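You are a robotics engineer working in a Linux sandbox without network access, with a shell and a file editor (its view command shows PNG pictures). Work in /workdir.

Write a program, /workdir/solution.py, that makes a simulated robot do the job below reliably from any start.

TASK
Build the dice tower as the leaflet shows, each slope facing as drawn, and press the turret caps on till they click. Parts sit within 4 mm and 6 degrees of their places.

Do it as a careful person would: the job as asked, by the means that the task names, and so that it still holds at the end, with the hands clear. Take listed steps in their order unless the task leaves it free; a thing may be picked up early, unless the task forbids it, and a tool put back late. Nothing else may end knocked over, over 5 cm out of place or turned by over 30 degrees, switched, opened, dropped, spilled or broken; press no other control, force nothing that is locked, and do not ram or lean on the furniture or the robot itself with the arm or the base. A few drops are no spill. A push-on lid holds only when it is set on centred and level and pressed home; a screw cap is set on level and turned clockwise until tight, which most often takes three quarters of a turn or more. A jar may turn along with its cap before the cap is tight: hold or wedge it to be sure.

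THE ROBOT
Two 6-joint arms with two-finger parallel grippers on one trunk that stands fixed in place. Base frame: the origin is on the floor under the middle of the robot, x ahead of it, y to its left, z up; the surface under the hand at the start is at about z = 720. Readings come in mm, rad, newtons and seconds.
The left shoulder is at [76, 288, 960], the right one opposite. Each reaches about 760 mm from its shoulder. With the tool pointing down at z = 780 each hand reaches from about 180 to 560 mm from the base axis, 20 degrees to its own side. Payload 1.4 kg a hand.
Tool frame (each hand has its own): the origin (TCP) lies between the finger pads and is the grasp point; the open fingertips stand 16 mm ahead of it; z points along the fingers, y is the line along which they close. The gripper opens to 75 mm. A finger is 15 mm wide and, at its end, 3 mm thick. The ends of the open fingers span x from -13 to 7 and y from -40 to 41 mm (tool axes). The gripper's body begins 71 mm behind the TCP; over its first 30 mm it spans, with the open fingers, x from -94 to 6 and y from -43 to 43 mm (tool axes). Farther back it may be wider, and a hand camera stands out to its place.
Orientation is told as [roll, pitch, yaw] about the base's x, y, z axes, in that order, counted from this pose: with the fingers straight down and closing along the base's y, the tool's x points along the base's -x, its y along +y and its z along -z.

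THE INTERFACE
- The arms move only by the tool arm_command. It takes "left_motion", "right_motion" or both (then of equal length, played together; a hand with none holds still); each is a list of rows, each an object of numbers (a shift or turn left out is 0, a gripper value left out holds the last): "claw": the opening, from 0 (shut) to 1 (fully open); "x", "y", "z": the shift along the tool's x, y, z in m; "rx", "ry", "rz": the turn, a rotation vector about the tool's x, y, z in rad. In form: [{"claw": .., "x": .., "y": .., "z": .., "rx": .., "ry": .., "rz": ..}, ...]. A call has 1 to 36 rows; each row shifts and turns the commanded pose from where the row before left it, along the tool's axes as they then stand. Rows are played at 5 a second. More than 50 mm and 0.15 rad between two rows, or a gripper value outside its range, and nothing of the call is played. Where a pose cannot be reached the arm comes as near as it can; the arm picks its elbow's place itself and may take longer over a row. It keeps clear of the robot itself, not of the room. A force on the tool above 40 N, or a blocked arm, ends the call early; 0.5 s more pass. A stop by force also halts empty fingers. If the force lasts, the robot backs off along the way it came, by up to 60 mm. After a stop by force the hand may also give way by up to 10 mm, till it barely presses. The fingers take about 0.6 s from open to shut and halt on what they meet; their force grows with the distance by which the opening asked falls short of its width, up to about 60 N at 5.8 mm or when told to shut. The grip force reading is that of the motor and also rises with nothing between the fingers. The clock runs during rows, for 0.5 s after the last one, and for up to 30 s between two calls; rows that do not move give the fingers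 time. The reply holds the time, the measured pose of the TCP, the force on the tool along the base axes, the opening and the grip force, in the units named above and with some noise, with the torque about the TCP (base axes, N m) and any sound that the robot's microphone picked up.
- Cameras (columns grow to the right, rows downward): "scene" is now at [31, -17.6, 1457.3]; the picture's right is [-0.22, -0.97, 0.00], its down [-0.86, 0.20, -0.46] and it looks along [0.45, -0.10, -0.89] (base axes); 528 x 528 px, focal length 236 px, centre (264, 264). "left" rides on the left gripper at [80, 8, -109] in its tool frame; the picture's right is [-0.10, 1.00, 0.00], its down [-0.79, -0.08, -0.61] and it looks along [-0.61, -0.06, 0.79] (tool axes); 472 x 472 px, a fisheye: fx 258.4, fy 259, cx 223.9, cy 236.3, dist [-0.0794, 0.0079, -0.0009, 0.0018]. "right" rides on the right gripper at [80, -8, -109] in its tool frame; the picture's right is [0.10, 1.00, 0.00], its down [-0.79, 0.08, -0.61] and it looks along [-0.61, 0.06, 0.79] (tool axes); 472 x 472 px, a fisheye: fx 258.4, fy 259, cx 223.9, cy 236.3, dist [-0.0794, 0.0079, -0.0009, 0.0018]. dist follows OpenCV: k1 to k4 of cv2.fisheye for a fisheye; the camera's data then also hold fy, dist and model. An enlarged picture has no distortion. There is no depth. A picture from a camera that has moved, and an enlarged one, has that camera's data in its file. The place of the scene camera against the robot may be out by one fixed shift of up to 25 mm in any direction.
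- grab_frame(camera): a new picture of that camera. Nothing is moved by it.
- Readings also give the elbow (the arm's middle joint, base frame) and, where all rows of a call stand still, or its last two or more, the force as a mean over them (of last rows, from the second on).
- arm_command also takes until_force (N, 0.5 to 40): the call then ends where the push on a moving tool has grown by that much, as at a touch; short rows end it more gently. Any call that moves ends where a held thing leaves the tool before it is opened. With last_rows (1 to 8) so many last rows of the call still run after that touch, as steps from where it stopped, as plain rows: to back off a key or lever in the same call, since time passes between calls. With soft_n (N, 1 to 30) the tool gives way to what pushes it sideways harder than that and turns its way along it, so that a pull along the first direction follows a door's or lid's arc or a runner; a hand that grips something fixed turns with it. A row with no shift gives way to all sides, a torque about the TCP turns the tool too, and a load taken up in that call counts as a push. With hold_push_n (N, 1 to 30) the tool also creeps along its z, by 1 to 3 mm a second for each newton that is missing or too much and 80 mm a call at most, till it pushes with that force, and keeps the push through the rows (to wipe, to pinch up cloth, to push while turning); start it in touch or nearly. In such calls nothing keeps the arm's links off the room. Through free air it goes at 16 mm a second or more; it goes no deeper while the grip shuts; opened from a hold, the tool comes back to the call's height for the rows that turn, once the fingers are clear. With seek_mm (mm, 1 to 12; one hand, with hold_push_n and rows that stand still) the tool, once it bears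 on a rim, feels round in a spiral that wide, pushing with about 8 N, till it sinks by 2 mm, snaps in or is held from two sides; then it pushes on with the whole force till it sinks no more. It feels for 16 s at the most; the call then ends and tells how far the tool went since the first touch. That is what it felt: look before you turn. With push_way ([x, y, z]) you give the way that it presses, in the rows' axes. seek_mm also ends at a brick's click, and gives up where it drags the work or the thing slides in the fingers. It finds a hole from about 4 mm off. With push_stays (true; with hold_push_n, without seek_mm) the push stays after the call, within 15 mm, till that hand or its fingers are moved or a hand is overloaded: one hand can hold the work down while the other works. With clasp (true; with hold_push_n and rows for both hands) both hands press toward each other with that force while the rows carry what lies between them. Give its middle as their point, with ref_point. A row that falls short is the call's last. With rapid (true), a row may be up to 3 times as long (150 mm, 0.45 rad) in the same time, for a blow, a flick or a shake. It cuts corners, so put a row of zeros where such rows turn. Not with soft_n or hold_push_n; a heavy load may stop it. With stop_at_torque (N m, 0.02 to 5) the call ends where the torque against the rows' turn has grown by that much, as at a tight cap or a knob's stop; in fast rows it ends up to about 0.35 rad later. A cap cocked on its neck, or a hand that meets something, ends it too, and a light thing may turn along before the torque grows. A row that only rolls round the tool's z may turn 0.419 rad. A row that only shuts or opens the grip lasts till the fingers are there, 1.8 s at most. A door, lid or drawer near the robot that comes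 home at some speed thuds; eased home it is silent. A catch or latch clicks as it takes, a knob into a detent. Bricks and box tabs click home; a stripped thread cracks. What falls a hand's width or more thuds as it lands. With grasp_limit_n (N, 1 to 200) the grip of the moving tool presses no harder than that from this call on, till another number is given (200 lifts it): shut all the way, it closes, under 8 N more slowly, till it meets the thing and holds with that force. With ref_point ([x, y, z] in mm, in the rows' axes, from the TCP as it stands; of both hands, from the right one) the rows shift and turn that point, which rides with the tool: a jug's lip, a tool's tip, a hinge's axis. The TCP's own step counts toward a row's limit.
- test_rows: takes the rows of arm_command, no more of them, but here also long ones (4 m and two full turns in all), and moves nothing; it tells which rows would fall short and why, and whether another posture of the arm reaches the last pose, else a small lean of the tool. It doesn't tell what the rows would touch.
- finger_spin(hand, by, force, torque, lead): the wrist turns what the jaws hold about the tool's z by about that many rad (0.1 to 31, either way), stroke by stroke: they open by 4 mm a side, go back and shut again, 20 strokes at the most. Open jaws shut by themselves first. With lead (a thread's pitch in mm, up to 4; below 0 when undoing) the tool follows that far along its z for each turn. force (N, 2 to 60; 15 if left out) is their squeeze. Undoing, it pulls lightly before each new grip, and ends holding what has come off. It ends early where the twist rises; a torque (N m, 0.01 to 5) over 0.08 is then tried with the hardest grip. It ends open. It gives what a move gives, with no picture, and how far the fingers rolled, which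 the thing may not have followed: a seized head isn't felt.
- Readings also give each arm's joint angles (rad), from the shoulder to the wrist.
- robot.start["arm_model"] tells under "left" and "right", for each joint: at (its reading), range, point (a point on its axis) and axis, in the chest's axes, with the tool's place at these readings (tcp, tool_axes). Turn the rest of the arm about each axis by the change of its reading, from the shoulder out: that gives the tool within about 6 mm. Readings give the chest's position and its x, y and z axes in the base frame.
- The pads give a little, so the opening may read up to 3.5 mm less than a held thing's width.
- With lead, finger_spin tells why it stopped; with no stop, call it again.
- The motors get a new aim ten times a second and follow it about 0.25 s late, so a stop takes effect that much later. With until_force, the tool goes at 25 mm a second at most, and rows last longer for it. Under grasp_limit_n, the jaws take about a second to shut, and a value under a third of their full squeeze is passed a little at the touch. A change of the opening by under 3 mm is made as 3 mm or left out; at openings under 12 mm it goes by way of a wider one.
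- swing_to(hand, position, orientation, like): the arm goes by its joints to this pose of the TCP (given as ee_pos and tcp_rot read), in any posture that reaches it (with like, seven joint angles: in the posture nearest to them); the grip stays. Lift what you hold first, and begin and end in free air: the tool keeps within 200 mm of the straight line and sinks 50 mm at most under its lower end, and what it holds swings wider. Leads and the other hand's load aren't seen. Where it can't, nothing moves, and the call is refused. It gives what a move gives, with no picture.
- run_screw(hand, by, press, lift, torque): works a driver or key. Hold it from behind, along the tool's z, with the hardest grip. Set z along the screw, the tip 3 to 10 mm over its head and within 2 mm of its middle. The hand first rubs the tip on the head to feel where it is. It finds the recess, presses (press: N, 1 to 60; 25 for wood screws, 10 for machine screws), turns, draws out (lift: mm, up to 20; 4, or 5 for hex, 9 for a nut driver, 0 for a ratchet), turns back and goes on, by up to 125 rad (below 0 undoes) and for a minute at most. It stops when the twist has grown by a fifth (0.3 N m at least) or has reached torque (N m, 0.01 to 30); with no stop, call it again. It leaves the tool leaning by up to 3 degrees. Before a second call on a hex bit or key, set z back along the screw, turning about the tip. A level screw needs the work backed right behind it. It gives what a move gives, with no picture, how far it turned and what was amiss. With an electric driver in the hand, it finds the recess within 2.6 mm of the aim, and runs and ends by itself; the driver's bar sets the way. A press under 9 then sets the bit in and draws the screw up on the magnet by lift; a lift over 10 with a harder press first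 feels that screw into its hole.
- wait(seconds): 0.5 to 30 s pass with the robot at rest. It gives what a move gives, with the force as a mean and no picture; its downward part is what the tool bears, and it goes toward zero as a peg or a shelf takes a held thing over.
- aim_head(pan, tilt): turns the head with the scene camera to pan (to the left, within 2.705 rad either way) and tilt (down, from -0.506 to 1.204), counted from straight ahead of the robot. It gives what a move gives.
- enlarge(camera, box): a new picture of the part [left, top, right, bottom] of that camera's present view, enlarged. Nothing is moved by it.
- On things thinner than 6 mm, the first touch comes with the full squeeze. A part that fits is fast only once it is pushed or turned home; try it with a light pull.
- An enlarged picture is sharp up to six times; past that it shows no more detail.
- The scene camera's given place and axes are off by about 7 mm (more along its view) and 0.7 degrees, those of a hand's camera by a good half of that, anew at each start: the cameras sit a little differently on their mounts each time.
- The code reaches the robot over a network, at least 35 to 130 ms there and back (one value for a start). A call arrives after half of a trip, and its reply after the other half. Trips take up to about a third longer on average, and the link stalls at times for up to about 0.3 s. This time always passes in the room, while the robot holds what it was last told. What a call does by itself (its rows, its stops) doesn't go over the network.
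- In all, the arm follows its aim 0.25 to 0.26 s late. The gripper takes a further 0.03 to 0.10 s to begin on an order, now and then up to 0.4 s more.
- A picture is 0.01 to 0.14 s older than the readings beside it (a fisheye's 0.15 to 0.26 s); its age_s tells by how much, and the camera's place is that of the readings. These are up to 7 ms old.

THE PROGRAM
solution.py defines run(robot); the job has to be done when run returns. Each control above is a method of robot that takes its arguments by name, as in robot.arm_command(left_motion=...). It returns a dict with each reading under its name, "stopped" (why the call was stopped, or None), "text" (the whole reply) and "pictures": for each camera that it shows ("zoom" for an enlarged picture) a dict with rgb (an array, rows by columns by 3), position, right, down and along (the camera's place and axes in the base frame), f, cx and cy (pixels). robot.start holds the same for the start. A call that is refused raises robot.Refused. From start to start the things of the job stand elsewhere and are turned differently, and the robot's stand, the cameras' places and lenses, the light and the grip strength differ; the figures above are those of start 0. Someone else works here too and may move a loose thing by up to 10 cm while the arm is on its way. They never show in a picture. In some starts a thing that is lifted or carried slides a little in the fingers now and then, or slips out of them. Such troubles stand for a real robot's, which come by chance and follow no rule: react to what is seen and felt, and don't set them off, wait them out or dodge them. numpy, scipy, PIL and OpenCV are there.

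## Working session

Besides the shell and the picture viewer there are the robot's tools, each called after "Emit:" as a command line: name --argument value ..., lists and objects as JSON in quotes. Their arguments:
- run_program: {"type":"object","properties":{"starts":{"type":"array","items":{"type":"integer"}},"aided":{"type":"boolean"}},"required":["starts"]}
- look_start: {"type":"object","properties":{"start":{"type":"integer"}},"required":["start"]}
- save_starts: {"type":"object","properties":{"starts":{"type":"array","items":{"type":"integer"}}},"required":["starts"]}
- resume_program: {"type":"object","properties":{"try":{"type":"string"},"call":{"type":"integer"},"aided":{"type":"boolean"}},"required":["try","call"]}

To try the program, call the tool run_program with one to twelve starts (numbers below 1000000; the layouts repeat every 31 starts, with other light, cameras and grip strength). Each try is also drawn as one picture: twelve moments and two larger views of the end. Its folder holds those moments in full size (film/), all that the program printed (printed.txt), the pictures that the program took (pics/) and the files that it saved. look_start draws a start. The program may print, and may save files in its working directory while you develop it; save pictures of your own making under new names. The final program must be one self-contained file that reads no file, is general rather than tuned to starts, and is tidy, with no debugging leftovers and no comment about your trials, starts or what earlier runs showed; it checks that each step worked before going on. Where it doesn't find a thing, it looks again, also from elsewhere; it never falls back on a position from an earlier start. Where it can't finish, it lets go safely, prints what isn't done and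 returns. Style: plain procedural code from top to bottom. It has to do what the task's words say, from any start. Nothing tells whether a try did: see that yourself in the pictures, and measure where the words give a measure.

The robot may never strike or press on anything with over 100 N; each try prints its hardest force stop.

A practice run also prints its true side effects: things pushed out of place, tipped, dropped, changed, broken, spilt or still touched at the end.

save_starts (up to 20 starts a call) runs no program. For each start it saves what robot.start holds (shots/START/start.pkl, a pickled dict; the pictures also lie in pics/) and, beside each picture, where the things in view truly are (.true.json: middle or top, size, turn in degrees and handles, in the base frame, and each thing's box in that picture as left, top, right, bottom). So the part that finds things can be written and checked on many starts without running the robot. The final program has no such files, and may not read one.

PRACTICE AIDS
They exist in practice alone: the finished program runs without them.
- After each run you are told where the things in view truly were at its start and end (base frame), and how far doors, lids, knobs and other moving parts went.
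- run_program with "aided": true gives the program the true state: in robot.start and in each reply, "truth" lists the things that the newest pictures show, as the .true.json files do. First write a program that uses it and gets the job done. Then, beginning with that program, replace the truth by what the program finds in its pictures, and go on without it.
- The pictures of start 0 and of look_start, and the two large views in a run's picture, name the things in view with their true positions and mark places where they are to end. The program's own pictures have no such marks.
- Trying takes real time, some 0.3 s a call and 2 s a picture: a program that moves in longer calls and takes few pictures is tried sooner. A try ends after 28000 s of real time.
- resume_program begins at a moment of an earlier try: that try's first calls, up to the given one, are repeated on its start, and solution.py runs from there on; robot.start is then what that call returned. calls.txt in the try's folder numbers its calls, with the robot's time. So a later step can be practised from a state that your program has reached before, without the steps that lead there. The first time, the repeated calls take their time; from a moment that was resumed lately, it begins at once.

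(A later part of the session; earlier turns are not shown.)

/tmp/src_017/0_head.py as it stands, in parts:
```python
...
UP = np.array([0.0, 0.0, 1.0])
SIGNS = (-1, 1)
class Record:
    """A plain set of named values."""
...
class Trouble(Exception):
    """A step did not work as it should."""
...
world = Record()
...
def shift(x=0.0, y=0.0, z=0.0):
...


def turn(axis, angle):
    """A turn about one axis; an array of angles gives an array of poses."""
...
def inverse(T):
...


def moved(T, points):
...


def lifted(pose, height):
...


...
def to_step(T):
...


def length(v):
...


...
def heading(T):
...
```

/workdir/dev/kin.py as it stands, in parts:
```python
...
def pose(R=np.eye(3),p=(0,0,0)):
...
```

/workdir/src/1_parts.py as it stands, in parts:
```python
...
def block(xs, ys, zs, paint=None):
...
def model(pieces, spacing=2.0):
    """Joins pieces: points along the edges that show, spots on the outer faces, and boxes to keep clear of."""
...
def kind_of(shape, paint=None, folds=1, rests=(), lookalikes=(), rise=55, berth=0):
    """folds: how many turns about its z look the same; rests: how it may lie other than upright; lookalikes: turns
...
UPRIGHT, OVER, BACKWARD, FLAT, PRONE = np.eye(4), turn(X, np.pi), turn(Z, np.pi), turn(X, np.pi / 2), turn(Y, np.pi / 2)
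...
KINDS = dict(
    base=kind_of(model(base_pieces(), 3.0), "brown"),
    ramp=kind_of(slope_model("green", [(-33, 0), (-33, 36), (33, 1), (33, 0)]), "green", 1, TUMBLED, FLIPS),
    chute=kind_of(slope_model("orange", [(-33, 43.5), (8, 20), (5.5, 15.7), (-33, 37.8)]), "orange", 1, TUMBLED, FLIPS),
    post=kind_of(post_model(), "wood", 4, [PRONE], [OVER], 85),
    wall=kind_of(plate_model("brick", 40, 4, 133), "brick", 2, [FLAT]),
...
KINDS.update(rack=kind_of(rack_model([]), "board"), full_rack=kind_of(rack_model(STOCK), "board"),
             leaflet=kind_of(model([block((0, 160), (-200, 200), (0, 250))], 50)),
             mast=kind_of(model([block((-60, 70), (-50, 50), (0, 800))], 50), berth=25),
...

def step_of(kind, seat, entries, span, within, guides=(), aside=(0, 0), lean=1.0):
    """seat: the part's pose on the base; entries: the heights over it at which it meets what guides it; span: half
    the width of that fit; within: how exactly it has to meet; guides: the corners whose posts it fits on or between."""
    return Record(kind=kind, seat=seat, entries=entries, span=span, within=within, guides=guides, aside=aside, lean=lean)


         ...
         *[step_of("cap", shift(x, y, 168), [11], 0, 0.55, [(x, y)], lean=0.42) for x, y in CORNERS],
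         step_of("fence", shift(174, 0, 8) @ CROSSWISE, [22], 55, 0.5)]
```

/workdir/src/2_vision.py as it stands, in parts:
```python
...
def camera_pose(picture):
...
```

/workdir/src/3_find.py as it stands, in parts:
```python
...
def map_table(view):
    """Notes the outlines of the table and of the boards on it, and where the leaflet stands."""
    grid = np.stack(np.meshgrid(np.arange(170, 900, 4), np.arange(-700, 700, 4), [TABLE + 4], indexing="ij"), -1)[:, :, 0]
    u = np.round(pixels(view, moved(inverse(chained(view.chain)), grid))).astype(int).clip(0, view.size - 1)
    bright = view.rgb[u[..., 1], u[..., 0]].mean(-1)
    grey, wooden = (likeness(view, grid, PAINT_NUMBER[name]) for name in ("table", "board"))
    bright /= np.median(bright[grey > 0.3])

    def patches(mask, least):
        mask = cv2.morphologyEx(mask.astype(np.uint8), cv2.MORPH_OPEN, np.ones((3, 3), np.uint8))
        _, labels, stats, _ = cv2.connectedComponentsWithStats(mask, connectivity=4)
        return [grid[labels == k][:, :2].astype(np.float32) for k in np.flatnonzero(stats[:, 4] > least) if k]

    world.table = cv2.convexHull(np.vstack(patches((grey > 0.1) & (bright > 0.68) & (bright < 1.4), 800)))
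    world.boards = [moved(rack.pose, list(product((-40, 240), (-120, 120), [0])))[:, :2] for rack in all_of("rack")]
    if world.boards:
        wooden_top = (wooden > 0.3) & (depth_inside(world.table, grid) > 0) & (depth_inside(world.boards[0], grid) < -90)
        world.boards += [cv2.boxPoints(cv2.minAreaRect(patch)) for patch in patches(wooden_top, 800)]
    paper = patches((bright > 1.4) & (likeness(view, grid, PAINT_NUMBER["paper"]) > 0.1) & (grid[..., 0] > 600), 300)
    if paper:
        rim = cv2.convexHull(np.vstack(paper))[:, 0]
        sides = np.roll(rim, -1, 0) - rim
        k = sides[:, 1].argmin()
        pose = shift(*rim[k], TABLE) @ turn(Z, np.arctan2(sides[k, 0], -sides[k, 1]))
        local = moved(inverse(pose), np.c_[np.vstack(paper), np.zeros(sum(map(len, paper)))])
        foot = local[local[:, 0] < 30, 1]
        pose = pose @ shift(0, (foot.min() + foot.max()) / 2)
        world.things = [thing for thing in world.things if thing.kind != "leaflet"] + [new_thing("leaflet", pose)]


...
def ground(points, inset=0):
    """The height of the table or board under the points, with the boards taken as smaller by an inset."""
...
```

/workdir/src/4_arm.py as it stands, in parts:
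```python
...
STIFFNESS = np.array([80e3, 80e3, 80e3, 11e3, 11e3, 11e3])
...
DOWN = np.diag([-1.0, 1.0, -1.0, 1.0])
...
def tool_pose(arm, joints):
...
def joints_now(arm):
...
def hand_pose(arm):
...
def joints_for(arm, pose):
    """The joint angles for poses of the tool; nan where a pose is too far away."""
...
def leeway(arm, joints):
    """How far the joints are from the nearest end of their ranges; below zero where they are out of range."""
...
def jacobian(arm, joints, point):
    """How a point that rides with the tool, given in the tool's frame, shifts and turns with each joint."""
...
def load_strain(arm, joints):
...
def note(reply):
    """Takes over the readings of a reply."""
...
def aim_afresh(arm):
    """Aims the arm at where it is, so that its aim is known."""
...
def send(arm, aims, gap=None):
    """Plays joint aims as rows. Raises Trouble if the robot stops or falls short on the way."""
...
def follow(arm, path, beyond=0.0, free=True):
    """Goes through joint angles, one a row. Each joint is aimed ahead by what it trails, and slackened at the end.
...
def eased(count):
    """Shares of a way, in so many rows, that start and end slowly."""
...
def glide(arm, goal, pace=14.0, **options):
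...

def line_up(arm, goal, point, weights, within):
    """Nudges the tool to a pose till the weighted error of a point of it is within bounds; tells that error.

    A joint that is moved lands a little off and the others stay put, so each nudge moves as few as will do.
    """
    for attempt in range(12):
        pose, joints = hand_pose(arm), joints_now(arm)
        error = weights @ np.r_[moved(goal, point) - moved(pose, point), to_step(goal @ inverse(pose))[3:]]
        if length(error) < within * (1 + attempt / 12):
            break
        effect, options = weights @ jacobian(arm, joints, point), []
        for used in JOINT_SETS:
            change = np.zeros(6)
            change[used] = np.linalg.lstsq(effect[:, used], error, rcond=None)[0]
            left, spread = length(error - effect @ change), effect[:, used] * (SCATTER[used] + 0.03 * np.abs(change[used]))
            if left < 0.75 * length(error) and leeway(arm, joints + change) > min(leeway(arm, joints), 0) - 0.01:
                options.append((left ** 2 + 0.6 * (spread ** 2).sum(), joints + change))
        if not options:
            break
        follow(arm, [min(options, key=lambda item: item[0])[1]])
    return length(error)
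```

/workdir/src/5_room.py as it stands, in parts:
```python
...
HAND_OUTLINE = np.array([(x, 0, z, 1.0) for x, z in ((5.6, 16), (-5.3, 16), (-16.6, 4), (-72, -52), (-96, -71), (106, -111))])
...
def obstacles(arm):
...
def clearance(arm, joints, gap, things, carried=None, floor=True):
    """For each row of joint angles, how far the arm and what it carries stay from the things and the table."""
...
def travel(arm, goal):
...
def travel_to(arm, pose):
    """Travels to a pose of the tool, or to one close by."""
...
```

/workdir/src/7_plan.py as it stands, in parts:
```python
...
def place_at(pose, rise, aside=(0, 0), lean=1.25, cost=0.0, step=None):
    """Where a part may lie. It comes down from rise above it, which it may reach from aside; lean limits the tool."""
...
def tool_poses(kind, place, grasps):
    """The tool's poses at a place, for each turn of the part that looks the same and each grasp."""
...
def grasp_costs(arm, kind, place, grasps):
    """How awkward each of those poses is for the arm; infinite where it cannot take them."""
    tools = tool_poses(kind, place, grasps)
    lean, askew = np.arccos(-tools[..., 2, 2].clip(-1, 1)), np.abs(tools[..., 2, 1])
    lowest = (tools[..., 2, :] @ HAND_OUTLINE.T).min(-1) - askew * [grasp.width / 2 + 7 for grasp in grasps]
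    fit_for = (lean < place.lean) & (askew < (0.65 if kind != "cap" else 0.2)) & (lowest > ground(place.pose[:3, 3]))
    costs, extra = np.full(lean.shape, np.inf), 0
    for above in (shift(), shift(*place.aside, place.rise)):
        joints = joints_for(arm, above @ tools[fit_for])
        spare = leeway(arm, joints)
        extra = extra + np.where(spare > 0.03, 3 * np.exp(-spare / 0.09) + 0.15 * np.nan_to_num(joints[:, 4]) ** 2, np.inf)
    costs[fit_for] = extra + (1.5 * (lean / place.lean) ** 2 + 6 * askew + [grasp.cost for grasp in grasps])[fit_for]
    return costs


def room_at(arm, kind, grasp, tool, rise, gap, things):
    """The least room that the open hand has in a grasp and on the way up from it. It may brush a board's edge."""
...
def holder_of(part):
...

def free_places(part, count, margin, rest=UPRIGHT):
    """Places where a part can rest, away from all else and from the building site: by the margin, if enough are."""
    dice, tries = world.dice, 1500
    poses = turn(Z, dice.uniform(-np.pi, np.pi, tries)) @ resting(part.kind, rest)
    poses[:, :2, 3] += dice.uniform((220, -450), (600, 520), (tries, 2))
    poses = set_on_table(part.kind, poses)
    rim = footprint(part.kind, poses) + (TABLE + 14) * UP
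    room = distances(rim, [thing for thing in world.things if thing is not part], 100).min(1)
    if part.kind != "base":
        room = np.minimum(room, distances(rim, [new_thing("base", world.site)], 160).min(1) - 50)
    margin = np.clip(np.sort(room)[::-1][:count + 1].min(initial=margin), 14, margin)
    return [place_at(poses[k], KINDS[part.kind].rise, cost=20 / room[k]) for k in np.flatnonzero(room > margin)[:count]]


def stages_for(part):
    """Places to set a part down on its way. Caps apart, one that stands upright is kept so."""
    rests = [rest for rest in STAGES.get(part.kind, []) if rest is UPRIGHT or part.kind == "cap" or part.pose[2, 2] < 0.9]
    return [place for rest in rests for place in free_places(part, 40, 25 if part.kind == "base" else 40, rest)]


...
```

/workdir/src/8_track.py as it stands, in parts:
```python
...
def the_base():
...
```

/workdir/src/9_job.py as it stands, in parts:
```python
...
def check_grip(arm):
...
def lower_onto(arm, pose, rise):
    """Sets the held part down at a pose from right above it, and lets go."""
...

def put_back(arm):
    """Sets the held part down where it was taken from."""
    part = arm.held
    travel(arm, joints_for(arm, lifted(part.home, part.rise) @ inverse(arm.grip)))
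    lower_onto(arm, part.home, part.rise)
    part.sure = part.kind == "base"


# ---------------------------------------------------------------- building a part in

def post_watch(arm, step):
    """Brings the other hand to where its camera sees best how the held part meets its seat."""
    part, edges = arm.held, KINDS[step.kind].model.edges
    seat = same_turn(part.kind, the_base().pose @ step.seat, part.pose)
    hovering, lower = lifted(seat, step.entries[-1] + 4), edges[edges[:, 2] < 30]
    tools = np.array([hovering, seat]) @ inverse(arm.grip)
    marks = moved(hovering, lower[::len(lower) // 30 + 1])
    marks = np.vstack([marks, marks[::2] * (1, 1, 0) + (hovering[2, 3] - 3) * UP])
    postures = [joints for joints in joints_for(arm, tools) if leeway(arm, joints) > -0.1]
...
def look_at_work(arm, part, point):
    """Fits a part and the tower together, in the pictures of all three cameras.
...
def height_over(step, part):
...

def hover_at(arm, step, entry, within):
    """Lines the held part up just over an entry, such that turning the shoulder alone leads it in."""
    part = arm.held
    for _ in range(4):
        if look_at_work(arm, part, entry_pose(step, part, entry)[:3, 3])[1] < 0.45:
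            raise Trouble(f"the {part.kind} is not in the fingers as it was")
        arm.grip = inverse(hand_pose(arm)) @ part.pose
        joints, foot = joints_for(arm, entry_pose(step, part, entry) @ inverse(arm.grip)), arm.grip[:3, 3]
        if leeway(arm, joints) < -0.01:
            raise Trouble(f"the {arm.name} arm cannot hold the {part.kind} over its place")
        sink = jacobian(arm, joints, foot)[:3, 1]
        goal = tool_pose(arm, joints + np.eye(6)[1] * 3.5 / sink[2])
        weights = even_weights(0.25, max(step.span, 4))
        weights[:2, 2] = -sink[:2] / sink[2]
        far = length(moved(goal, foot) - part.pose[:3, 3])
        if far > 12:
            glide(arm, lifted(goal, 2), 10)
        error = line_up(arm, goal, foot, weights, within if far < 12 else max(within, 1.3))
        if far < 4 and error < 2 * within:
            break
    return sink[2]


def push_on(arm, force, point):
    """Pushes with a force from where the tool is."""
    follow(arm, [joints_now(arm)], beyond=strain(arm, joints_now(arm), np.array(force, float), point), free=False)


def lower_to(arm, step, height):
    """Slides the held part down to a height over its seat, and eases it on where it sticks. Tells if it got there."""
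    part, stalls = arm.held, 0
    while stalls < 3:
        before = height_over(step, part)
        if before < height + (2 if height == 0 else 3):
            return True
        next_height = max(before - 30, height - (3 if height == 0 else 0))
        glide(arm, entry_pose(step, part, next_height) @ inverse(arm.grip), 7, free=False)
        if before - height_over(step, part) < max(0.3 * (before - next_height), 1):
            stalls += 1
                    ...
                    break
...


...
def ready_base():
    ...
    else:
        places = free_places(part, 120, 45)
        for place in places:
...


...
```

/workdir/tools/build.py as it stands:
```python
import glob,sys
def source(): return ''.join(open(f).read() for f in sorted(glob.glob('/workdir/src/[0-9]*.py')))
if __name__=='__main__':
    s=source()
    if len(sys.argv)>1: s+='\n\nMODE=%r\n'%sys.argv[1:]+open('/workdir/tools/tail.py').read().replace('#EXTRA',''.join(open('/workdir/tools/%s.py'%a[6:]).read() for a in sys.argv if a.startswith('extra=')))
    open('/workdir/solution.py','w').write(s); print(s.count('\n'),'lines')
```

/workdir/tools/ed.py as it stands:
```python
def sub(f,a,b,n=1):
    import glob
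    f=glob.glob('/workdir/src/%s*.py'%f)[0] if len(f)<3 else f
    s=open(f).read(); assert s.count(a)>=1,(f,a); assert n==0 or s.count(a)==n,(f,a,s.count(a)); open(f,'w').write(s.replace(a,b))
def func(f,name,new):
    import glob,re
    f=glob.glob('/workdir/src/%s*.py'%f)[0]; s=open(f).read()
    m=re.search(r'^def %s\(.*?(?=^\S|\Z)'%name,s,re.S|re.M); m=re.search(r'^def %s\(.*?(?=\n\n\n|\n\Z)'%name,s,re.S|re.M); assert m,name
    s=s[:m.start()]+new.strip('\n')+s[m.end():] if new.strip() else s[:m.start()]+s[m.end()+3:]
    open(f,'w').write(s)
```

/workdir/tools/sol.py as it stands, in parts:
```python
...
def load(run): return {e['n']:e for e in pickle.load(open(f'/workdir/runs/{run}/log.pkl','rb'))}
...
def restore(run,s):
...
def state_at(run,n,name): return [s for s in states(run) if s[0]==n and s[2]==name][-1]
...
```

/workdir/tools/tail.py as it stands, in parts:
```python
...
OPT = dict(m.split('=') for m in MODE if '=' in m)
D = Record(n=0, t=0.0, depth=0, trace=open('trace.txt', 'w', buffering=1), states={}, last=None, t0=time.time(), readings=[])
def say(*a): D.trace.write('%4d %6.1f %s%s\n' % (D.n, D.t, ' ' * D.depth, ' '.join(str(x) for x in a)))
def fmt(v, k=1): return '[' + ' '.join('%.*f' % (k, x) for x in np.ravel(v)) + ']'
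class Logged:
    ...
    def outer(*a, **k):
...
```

View /workdir/runs/016_start4/film.png

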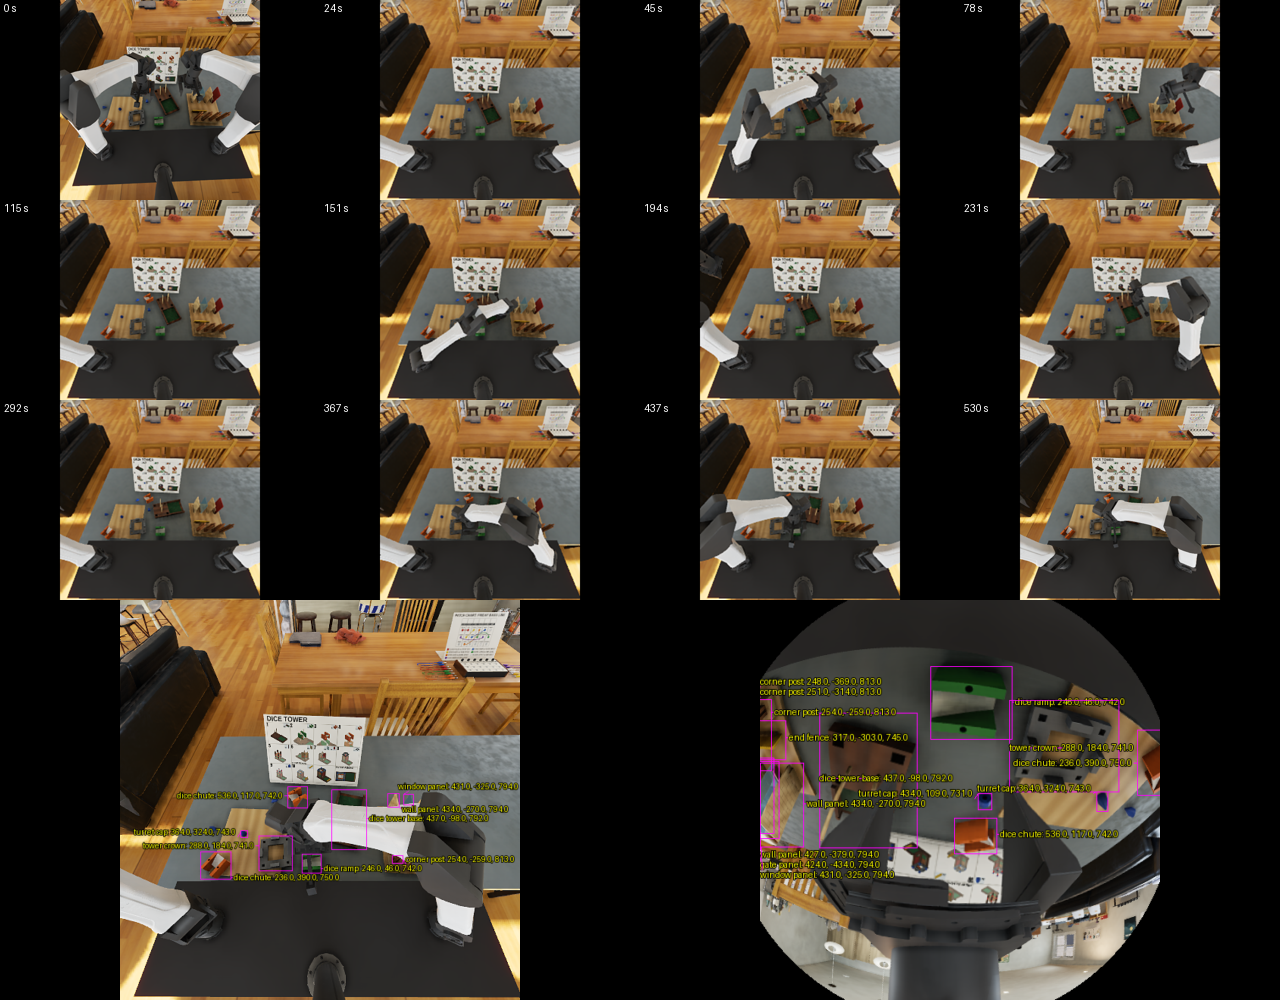

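```bash
cd /workdir/tools && cat > /tmp/l.py <<'E'
import sys; sys.path.insert(0,'/workdir/tools')
from sol import *
for st in (4,3,0,6):
    c=json.load(open(f'/workdir/runs/012_start{st}/pics/006_scene.json')); rgb=cv2.imread(f'/workdir/runs/012_start{st}/pics/006_scene.png')[:,:,::-1].astype(int)
    m=((rgb.min(-1)>150)&(np.ptp(rgb,axis=-1)<40)).astype(np.uint8); m=cv2.morphologyEx(m,cv2.MORPH_CLOSE,np.ones((3,3),np.uint8))
    n,lab,stats,cen=cv2.connectedComponentsWithStats(m); k=max(range(1,n),key=lambda k:stats[k,4]*(abs(cen[k,0]-264)<90)*(abs(cen[k,1]-210)<70))
    P=np.argwhere(lab==k)[:,::-1].astype(float); T=camera_pose(c)
    C=[P[(P@d).argmax()]+.5+.5*np.array(d) for d in ((-1,1),(1,1),(1,-1),(-1,-1))]
    rays=[T[:3,:3]@np.r_[(p-(c['cx'],c['cy']))/c['f'],1] for p in C]; o=T[:3,3]
    a,b=[o+r*(724-o[2])/r[2] for r in rays[:2]]
    t=np.linalg.lstsq(np.c_[rays[2],-rays[3]],b-a,rcond=None)[0]; top=o+rays[3]*t[1]
    print(st,a,b,'width',length(b-a),'up',top-a)
E
python3 /tmp/l.py
```

```text
4 [620.59 245.29 724.  ] [ 593.5  -177.77  724.  ] width 423.9201184452475 up [152.7  -10.12 259.74]
3 [659.72 228.91 724.  ] [ 637.67 -189.42  724.  ] width 418.91125148526567 up [166.38  -5.71 245.7 ]
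0 [761.25 155.47 724.  ] [ 694.27 -275.19  724.  ] width 435.8465951539528 up [162.24 -24.6  269.33]Traceback (most recent call last):
  File "/tmp/l.py", line 4, in <module>
    c=json.load(open(f'/workdir/runs/012_start{st}/pics/006_scene.json')); rgb=cv2.imread(f'/workdir/runs/012_start{st}/pics/006_scene.png')[:,:,::-1].astype(int)
                ~~~~^^^^^^^^^^^^^^^^^^^^^^^^^^^^^^^^^^^^^^^^^^^^^^^^^^^^
FileNotFoundError: [Errno 2] No such file or directory: '/workdir/runs/012_start6/pics/006_scene.json'
```

```bash
cd /workdir/tools && cat > /tmp/e4.py <<'E'
import sys; sys.path.insert(0,'/workdir/tools')
from ed import *
sub('1','leaflet=kind_of(model([block((0, 160), (-200, 200), (0, 250))], 50)),','leaflet=kind_of(model([block((19 * k, 170), (-215, 215), (33 * k, 33 * k + 33)) for k in range(8)], 50), berth=8),')
sub('3','(grid[..., 0] > 600)','(grid[..., 0] > 560)')
sub('7','def free_places(part, count, margin, rest=UPRIGHT):','def free_places(part, count, rest=UPRIGHT):')
sub('7',': by the margin, if enough are."""','."""')
sub('7','''    margin = np.clip(np.sort(room)[::-1][:count + 1].min(initial=margin), 14, margin)
    return [place_at(poses[k], KINDS[part.kind].rise, cost=20 / room[k]) for k in np.flatnonzero(room > margin)[:count]]''',
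'''    return [place_at(poses[k], KINDS[part.kind].rise, cost=40 / room[k]) for k in np.flatnonzero(room > 16)[:count]]''')
sub('7','free_places(part, 40, 25 if part.kind == "base" else 40, rest)','free_places(part, 50, rest)')
sub('9','places = free_places(part, 120, 45)','places = free_places(part, 300)')
E
python3 /tmp/e4.py; (python3 dry2.py '[10,12,17,5,11,13,14,0,1]' 17 > /tmp/d1.txt 2>&1 &) ; time python3 dry2.py '[2,4,8,16,18,19,3,6,7,9]' 17 > /tmp/d2.txt 2>&1; sleep 20; cat /tmp/d1.txt /tmp/d2.txt | sed 's/ po[LR][0-9/]*//g; s/ w[ai]R[0-9/]*//g; s/ gaR[0-9/]*//'
```

```text
10 site [380. -70.] -0.22 crL0/0 baR0/0 raR50/50 chL22/30 chL30/20 crL10/10 caL*11/40 caL*0/0 caL*6/5 caL*40/50 caL*1/30 caR*50/40 caR15/15 caL*40/50 caL0/0 caL*5/5 caR0/0 caL*40/50 caR0/0 feR20/20
12 site [380. -70.] -0.22 crR0/0 baL30/30 raL27/30 chL*20/20 chL20/20 chL20/20 crR10/10 caL*40/50 caL20/20 caL*0/0 caL*40/50 caL10/10 caL*39/50 caR5/5 caL*40/50 caL15/15 feR20/20
17 site [420. -50.] -0.22 baR*20/20 baR0/0 raL50/50 chL*0/0 chL20/20 chL20/20 crL30/30 caL*15/15 caR20/20 caL*45/45 caL15/15 caL*0/0 caL*40/50 caR15/15 caL*52/52 caL*40/50 caR0/0 feR40/40
5 site [380. -90.] -0.22 baR30/30 raL*0/0 raL30/30 chR1/0 chL*0/0 chL20/20 crL20/20 caL*9/10 caR*50/40 caR15/15 caL*30/30 caL*40/50 caL15/15 caL*29/50 caR0/0 caL*49/20 caL*50/40 caR0/0 feR20/20
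11 site [ 380. -110.] -0.22 baR20/20 raR0/0 chL20/20 chL*10/0 chL30/30 crL20/20 caL*6/35(5s) caL*49/40 caR20/20 caL*45/45 caR0/0 caL*10/10 caR*50/40 caR0/0 caL*30/30 caL*40/50 caR0/0 feR10/10
13 site [400. -30.] -0.22 chL0/0 baR20/20 raR0/0 chL*0/0 chL10/10 chL10/10 crL10/10 caL*40/10(6s) caL*50/40 caR*50/40 caL20/20 caL10/10 caL*50/40 caR15/15 caL*50/40 caR0/0 feR30/30
14 site [380. -90.] -0.22 raL0/0 baR20/20 raL*0/0 raL30/30 chL*0/0 chL*50/30 chL*50/40 chL20/20 chL20/20 crL20/20 caL*40/50 caR15/15 caL*50/40 caR5/5 caL*5/5 caL*44/45 caR5/5 caL*40/50 caL20/20 feR20/20
0 site [380. -70.] -0.22 chL0/0 caR46/40 baL40/40 raL30/30 chL19/20 chL20/20 crL15/20 caL*24/10(3s) caL*10/10 caL*45/45 caR15/15 caR10/10(3s) caL*40/50(3s) caR0/0(3s) caL*50/40(3s) caR0/0(3s) feR20/20
1 site [420. -50.] -0.22 raL21/20 baR0/0 raL30/30 chR*0/0 chR10/10 chL20/20 crL20/20 caR*50/40 caL*35/30(6s) caL*45/40 caR20/20 caL*1/0 caR15/15 caL*40/50 caR15/15 caL*40/50(3s) caR0/0(3s) feR40/40
2 site [ 380. -110.] -0.22 raR0/0 baR0/0 raR*10/10 raR0/0 chR10/10 chL40/40 crR10/10 caR15/15 caL16/15 caL*46/45 caR*49/40 caR0/0 caL*40/50 caR0/0 feR10/10
4 site [380. -70.] -0.22 baL*20/20 baR10/10 raL*30/60 raL40/50 chL*10/10 chL20/20 chL*20/20 chL20/20 crR0/0 caL*2/0 caL*40/50 caR20/20 caL*47/40 caR10/10 caL*1/0 caR0/0 caL*15/10 caR*50/40 caR0/0 feR20/20
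8 site [ 380. -150.] -0.22 raL31/30 baR0/0 raL30/30 chR20/20 chL*0/0 chR10/10 crL36/40 caL*47/40 caR10/10 caL*8/5 caL*1/0 caL*45/45 caR0/0 caL*19/10 caL*50/40 caR0/0 caL*40/50 caR0/0 feR10/10
16 site [ 420. -110.] -0.22 baR*20/20 baR10/10 raL*0/0 raL30/30 chR20/20 chL50/50 crL31/30 caL*0/0 caL*5/5 caR*50/40 caR15/15 caL*50/40 caR15/15 caL*50/40 caR10/10 caL*40/50 caR0/0 feR30/30
18 site [ 400. -110.] -0.22 baR10/10 raL*20/20 raL30/30 chR20/10 chR40/40 crL30/30 caR*50/40 caR15/15 caL*40/50 caL15/15 caL*50/40 caR10/10 caL*49/40 caR0/0 feR20/20
19 site [380. -90.] -0.22 chL11/10 baR10/10 raL40/40 chR20/20 chL20/20 crL20/20 caR*50/40 caR15/15 caL*0/0 caR*50/40 caL15/15 caL*18/10 caL*45/45 caR0/0 caL*5/5 caL*40/50 caR0/0 feR20/20
3 site [380. -70.] -0.22 baR*20/20 baR0/0 raL*0/0 raR30/30 chL20/20 chL*10/10 chL20/20 crL15/20 caL*5/5 caR*50/40 caR*50/40 caR15/15 caL9/10 caR0/0 caL*3/0 caL*50/40(6s) caR0/0 feR20/20
6 site [380. -10.] -0.22 baL30/30 raL*0/0 raL30/30 chR20/20 chR41/40 crL10/10 caL*45/45 caL15/15 caL*30/30 caL*40/50 caL0/0 caL*49/40 caL20/20 caL*1/0 caL*40/50 caR0/0 feR30/30
7 site [380. -70.] -0.22 chL0/0 baL30/30 raL*30/30 raL30/30 chR10/10 chL*0/0 chL20/20 crL14/20 caL*6/5 caL16/15 caL*36/50 caL*2/0 caL*40/50 caL10/10 caL*0/0 caR0/0 caL*40/50 caR0/0 feR20/20
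9 site [360. -70.] -0.22 chL0/0 baL*20/20 baR10/10 raL*20/20 raL40/40 chL10/10 chL20/20 crL10/10 caL*38/50 caL*46/45 caL*40/50 caL20/20 caL10/10 caL*0/0 caR0/0 caL*45/15 caL*50/40 caR0/0 feR10/10
real	4m41.869s
user	4m30.768s
sys	0m7.542s
```

```bash
cd /workdir && grep -n "plan_hop None" runs/017_*/trace.txt | sed 's/runs.017_//; s/trace.txt//; s/  */ /g' | awk '{print $1,$2,$6,$7,$8,$9,$10,$11}' | awk -F: '{c[$1]++; if(c[$1]<3) print}' | cut -c1-100; n=$(grep -m1 "put_back" runs/017_start18/trace.txt | awk '{print $1}'); tools/show 017_start18 $((n-14)) $((n+2)) 170
```

```text
start10/:33: 47 None crown@[383 -39 720 19 0]
start10/:47: 63 None crown@[363 -10 720 17 0]
start11/:249: 345 None cap@[593 275 736 -74 119]
start11/:309: 415 None cap@[593 275 736 -74 119]
start12/:33: 50 None crown@[288 -51 720 32 0]
start12/:47: 70 None crown@[285 -47 720 32 0]
start16/:70: 96 None base@[590 -89 736 -139 15]
start17/:469: 616 None cap@[758 435 731 59 90]
start17/:481: 626 None cap@[758 435 731 59 90]
start18/:330: 479 None fence@[274 -570 968 128 3]
start18/:467: 720 None fence@[274 -571 961 129 2]
start19/:503: 556 None cap@[489 -29 893 9 9]
start19/:521: 567 None cap@[494 -14 890 8 18]
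 465 843.3 = push_on [-1.3 -1.3 -10.0] z 779.1 F[1.0 -0.9 9.0] h 14.3
 466 844.9 = push_on [1.3 -1.3 -10.0] z 779.3 F[-0.7 -0.9 6.0] h 14.5
 467 846.5 = push_on [1.3 1.3 -10.0] z 779.0 F[0.4 -2.6 8.6] h 14.2
 467 846.5 = lower_to False h 14.2
 468 848.7 RAISE build_in Trouble('the fence does not go into its place') 
 468 848.7 back_off left 
 468 848.7 back_off right 
 469 848.7 = find_in_fingers True q 0.89 grip [6.4 -0.1 33.4 -178.9 0.1 20.3] vs truth [4.2 4.5 2.2]
 470 850.8 survey 
 479 868.0 = search_table wall@[508 -359 728 -8 0] window@[500 -414 728 -8 0] wall@[493 -468 728 -8 0] gate@[485 -523 728 -8 0] crown@[539 118 728 -5 0] chute@[356 197 72
 479 868.0 do_step 16
 479 868.0 = plan_hop None fence@[274 -570 968 128 3]
 479 868.0 put_back right 
```

```bash
cd /workdir/tools && cat > /tmp/w.py <<'E'
import sys; sys.path.insert(0,'/workdir/tools')
from sol import *
run='017_start18'; part,goals,stages=restore(run,state_at(run,479,'plan_hop'))[:3]
arm=holder_of(part); g=Record(pose=inverse(arm.grip),width=arm.gap,cost=0.); place=goals[0]
print(the_base().pose[:3,3],heading(the_base().pose),arm.gap)
print(grasp_costs(arm,'fence',place,[g]))
for T in tool_poses('fence',place,[g])[:,0]: print(joints_for(arm,T),room_at(arm,'fence',g,T,place.rise,g.width+5,[t for t in world.things if t is not part]),[ (t.kind,round(room_at(arm,'fence',g,T,place.rise,g.width+5,[t]),1)) for t in world.things if t.kind in ('base','leaflet','post')])
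E
python3 /tmp/w.py; ./show 017_start16 76 112 150 | grep -v "line_up\|set_fing"
```

```text
[ 402.74 -108.98  719.43] -0.22023800308104563 5.0
[[inf]
 [inf]]
[0.28  nan  nan  nan 0.2  2.09] -1.0 [('base', -1.0), ('leaflet', -1.0), ('post', -1.0), ('post', -1.0), ('post', -1.0), ('post', -1.0)]
[ 0.3   1.35  0.5   1.18 -0.2  -1.04] -1.0 [('base', -1.0), ('leaflet', -1.0), ('post', -1.0), ('post', -1.0), ('post', -1.0), ('post', -1.0)]
 81 190.7 = search_table post@[313 -340 728 1 0] post@[313 -395 728 1 0] post@[314 -450 728 1 0] post@[314 -505 728 1 0] wall@[493 -338 728 1 0] windo
 81 190.7 do_step 3
 81 190.7 = plan_hop right grasp[150 57 20 10] T[519 -226 748 0] place[591 -171 720 92] T[528 -23 748 0] q[0.21 1.16 0.95 1.02 0.00 -0.51][0.46 1.31 0
 81 190.7 take right base@[595 -85 720 -139 0] grasp[150 57 20 10] T[519 -226 748 0] 
 84 215.8 = look_at_part True q 0.77 [-1.5 0.5 -0.4][0.0 0.1 0.3] tilt 0.1 vs truth [12.9 -0.0 0.1]
 86 218.3 = look_at_part True q 0.70 [0.4 0.0 -0.1][-0.1 -0.2 -0.1] tilt 0.1 vs truth [12.9 0.2 -0.1]
 90 223.4 = look_at_part True q 0.70 [-0.0 0.1 -0.0][0.1 -0.0 -0.0] tilt 0.2 vs truth [12.8 0.2 -0.2]
 96 232.5 = find_in_fingers True q 0.68 grip [-136.4 57.1 67.7 -177.8 0.1 25.5] vs truth [14.0 -0.3 0.8]
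 96 232.5 RAISE take Replan() 
 96 232.5 do_step 3
 96 232.5 = plan_hop None base@[590 -89 736 -139 15]
 96 232.5 put_back right 
 111 265.2 let_go right 55 
```

```bash
cd /workdir/tools && cat > /tmp/e5.py <<'E'
import sys; sys.path.insert(0,'/workdir/tools')
from ed import *
sub('7','''        spare = leeway(arm, joints)
        extra = extra + np.where(spare > 0.03, 3 * np.exp(-spare / 0.09) + 0.15 * np.nan_to_num(joints[:, 4]) ** 2, np.inf)
''','''        spare, (elbow, sideways) = leeway(arm, joints), np.nan_to_num(joints[:, [2, 4]]).T
        strained = 3 * np.exp(-spare / 0.09) + 3 * np.exp(-(elbow / 0.62) ** 3) + 0.15 * sideways ** 2
        extra = extra + np.where(spare > 0.03, strained, np.inf)
''')
func('9','put_back','''
def put_back(arm):
    """Sets the held part down where it was taken from or, failing that, on free ground as low as the arm can."""
    part, shape, dice, poses = arm.held, KINDS[arm.held.kind].model, world.dice, []
    for place in free_places(part, 200):
        tool = turn(Z, dice.uniform(-np.pi, np.pi)) @ turn(Y, dice.uniform(-0.8, 0.8)) @ DOWN
        pose, spot = tool @ arm.grip, moved(place.pose, shape.middle)
        lowest = min(moved(pose, shape.corners)[:, 2].min(), (HAND_OUTLINE @ tool[2]).min() - 5)
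        poses.append(shift(*(spot - moved(pose, shape.middle))[:2], ground(spot) - lowest) @ pose)
    for pose in [part.home, *sorted(poses, key=lambda pose: moved(pose, shape.balance)[2])]:
        joints = joints_for(arm, np.array([lifted(pose, height) for height in (5, 30, part.rise)]) @ inverse(arm.grip))
        if leeway(arm, joints).min() > 0 and clearance(arm, joints, arm.gap, obstacles(arm), part, False).min() > -3:
            travel(arm, joints[-1])
            lower_onto(arm, pose, part.rise)
            part.sure = part.kind == "base"
            return
    raise Trouble(f"no place to set the {part.kind} down")
''')
sub('4','''def line_up(arm, goal, point, weights, within):''','''def error_from(arm, goal, point, weights):
    """The weighted shift and turn that would bring a point of the tool to where it is with the tool at a goal."""
    pose = hand_pose(arm)
    return weights @ np.r_[moved(goal, point) - moved(pose, point), to_step(goal @ inverse(pose))[3:]]


def line_up(arm, goal, point, weights, within):''')
sub('4','''        pose, joints = hand_pose(arm), joints_now(arm)
        error = weights @ np.r_[moved(goal, point) - moved(pose, point), to_step(goal @ inverse(pose))[3:]]
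''','''        joints, error = joints_now(arm), error_from(arm, goal, point, weights)
''')
sub('1','''def step_of(kind, seat, entries, span, within, guides=(), aside=(0, 0), lean=1.0):
    """seat: the part's pose on the base; entries: the heights over it at which it meets what guides it; span: half
    the width of that fit; within: how exactly it has to meet; guides: the corners whose posts it fits on or between."""
    return Record(kind=kind, seat=seat, entries=entries, span=span, within=within, guides=guides, aside=aside, lean=lean)
''','''def step_of(kind, seat, entries, span, within, guides=(), aside=(0, 0), lean=1.0, weights=(1, 1, 0.25, 25, 25)):
    """seat: the part's pose on the base; entries: the heights over it at which it meets what guides it; span: half
    the width of that fit; within: how exactly it has to meet; guides: the corners whose posts it fits on or between;
    weights: how much an error counts along the part's axes and about its level ones."""
    return Record(kind=kind, seat=seat, entries=entries, span=span, within=within, guides=guides, aside=aside, lean=lean,
                  weights=np.array([*weights, max(span, 4)]))
''')
sub('1','[22], 55, 0.5)]','[22], 55, 0.4, weights=(0.3, 1, 0.2, 10, 12))]')
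func('9','hover_at','''
def hover_at(arm, step, entry, within):
    """Lines the held part up just over an entry, such that turning the shoulder alone leads it in.

    Tells how fast that lowers it.
    """
    part = arm.held
    for attempt in range(6):
        if look_at_work(arm, part, entry_pose(step, part, entry)[:3, 3])[1] < 0.45:
            raise Trouble(f"the {part.kind} is not in the fingers as it was")
        arm.grip, pose = inverse(hand_pose(arm)) @ part.pose, entry_pose(step, part, entry)
        joints, foot = joints_for(arm, pose @ inverse(arm.grip)), arm.grip[:3, 3]
        if leeway(arm, joints) < -0.01:
            raise Trouble(f"the {arm.name} arm cannot hold the {part.kind} over its place")
        sink = jacobian(arm, joints, foot)[:3, 1]
        goal, slant = tool_pose(arm, joints + np.eye(6)[1] * 3.5 / sink[2]), np.eye(6)
        slant[:2, 2] = -sink[:2] / sink[2]
        weights = step.weights[:, None] * np.kron(np.eye(2), pose[:3, :3].T) @ slant
        if length(error_from(arm, goal, foot, weights)) < within * (1.2 + 0.15 * attempt):
            break
        far = length(moved(goal, foot) - part.pose[:3, 3]) > 12
        if far:
            glide(arm, lifted(goal, 2), 10)
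        line_up(arm, goal, foot, weights, max(within, 1.3 * far))
    return sink[2]
''')
sub('9','''def lower_to(arm, step, height):''','''def jiggle(arm, step, down, aside):
    """Bears down on the held part while pushing it round in circles and twisting it to and fro."""
    joints, angles = joints_now(arm), np.arange(1, 17) * np.pi / 8
    across = aside * np.c_[np.cos(2 * angles), np.sin(2 * angles)] * step.weights[:2] @ arm.held.pose[:2, :2].T
    wrenches = np.c_[across, np.full(16, -down), np.zeros((16, 2)), 1.3 * aside * step.span * np.sin(angles)]
    rest = arm.reading + arm.trail.mean(0) + load_strain(arm, joints)
    loose = rest + np.eye(6)[1] * (arm.trail[1] - arm.trail[0]) / 2
    send(arm, [*(loose + wrenches @ jacobian(arm, joints, arm.grip[:3, 3]) / STIFFNESS), rest])


def lower_to(arm, step, height):''')
E
python3 /tmp/e5.py; python3 names.py; cat > fence.py <<'E'
_entry_pose = entry_pose; D.twist = np.eye(4)
def entry_pose(step, part, height):
    P = _entry_pose(step, part, height); return P @ D.twist if height > 17 else P
def build_in(arm, place, tool):
    part, step = arm.held, place.step; dice = np.random.default_rng(int(world.head[0, 3] * 1000) % 9999)
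    travel_to(arm, shift(*place.aside, place.rise) @ tool); check_grip(arm); post_watch(arm, step)
    H = lambda: height_over(step, part); entry = 22; out = open('fence.txt', 'w', buffering=1); last = None
    for trial in range(24):
        way = trial % 4; off, yaw = (0, 0) if trial < 4 or trial % 3 == 0 else (dice.choice([-1.0, 1.0]), dice.choice([-0.012, 0, 0.012]))
        D.twist = shift(0, off) @ turn(Z, yaw)
        s = dice.choice(SIGNS)
        if way == 1: D.twist = D.twist @ shift(0, 0, 1.4) @ turn(Y, 0.025 * s)
        if way == 2: D.twist = D.twist @ shift(0, -1.2 * s, 0.4) @ turn(X, -0.13 * s)
        n0, t0 = D.n, D.t; sink = hover_at(arm, step, entry, step.within)
        rel = to_step(inverse(entry_pose(step, part, entry)) @ part.pose) * (1, 1, 1, 57.3, 57.3, 57.3)
        moved_base = to_step(inverse(last) @ the_base().pose @ shift(174)) if last is not None else np.zeros(6); last = the_base().pose @ shift(174)
        out.write('   base moved %s grip %s\n' % (fmt(moved_base[[0, 1, 5]] * (1, 1, 57.3)), fmt(to_step(arm.grip) * (1, 1, 1, 57.3, 57.3, 57.3))))
        line = 'way %d off %+.0f yaw %+.1f hover %d calls %.0fs rel %s' % (way, off, yaw * 57.3, D.n - n0, D.t - t0, fmt(rel))
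        depth = H() - entry + 5.5
        follow(arm, joints_now(arm) - np.outer(eased(3), np.eye(6)[1]) * depth / sink, free=False); line += ' peck %.1f' % H()
        enough = entry - (2.5 if way != 2 else 2.0)
        if way < 3:
            for aside in (1.5, 2.2, 2.9, 3.6):
                if H() < enough: break
                jiggle(arm, step, 2.0, aside); line += ' jig %.1f' % H()
        elif H() > enough:
            r = note(world.robot.arm_command(**{arm.name + '_motion': [{}] * 3}, hold_push_n=4, seek_mm=3, push_way=(hand_pose(arm)[:3, :3].T @ -UP).tolist()))
            line += ' seek %.1f %.0fs' % (H(), r['time'] - t0); aim_afresh(arm)
        if H() < enough:
            D.twist = np.eye(4)
            glide(arm, entry_pose(step, part, 13) @ inverse(arm.grip), 5, free=False); line += ' down %.1f' % H()
            glide(arm, entry_pose(step, part, -2) @ inverse(arm.grip), 7, free=False); line += ' %.1f' % H()
        out.write(line + '\n'); D.twist = np.eye(4)
        glide(arm, entry_pose(step, part, entry + 10) @ inverse(arm.grip), 8, free=False)
    raise KeyError('done')
E
python3 build.py 'steps=[16]' extra=fence
```

```text
unused ['os', 'state']
longest line 287
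2333 lines
```

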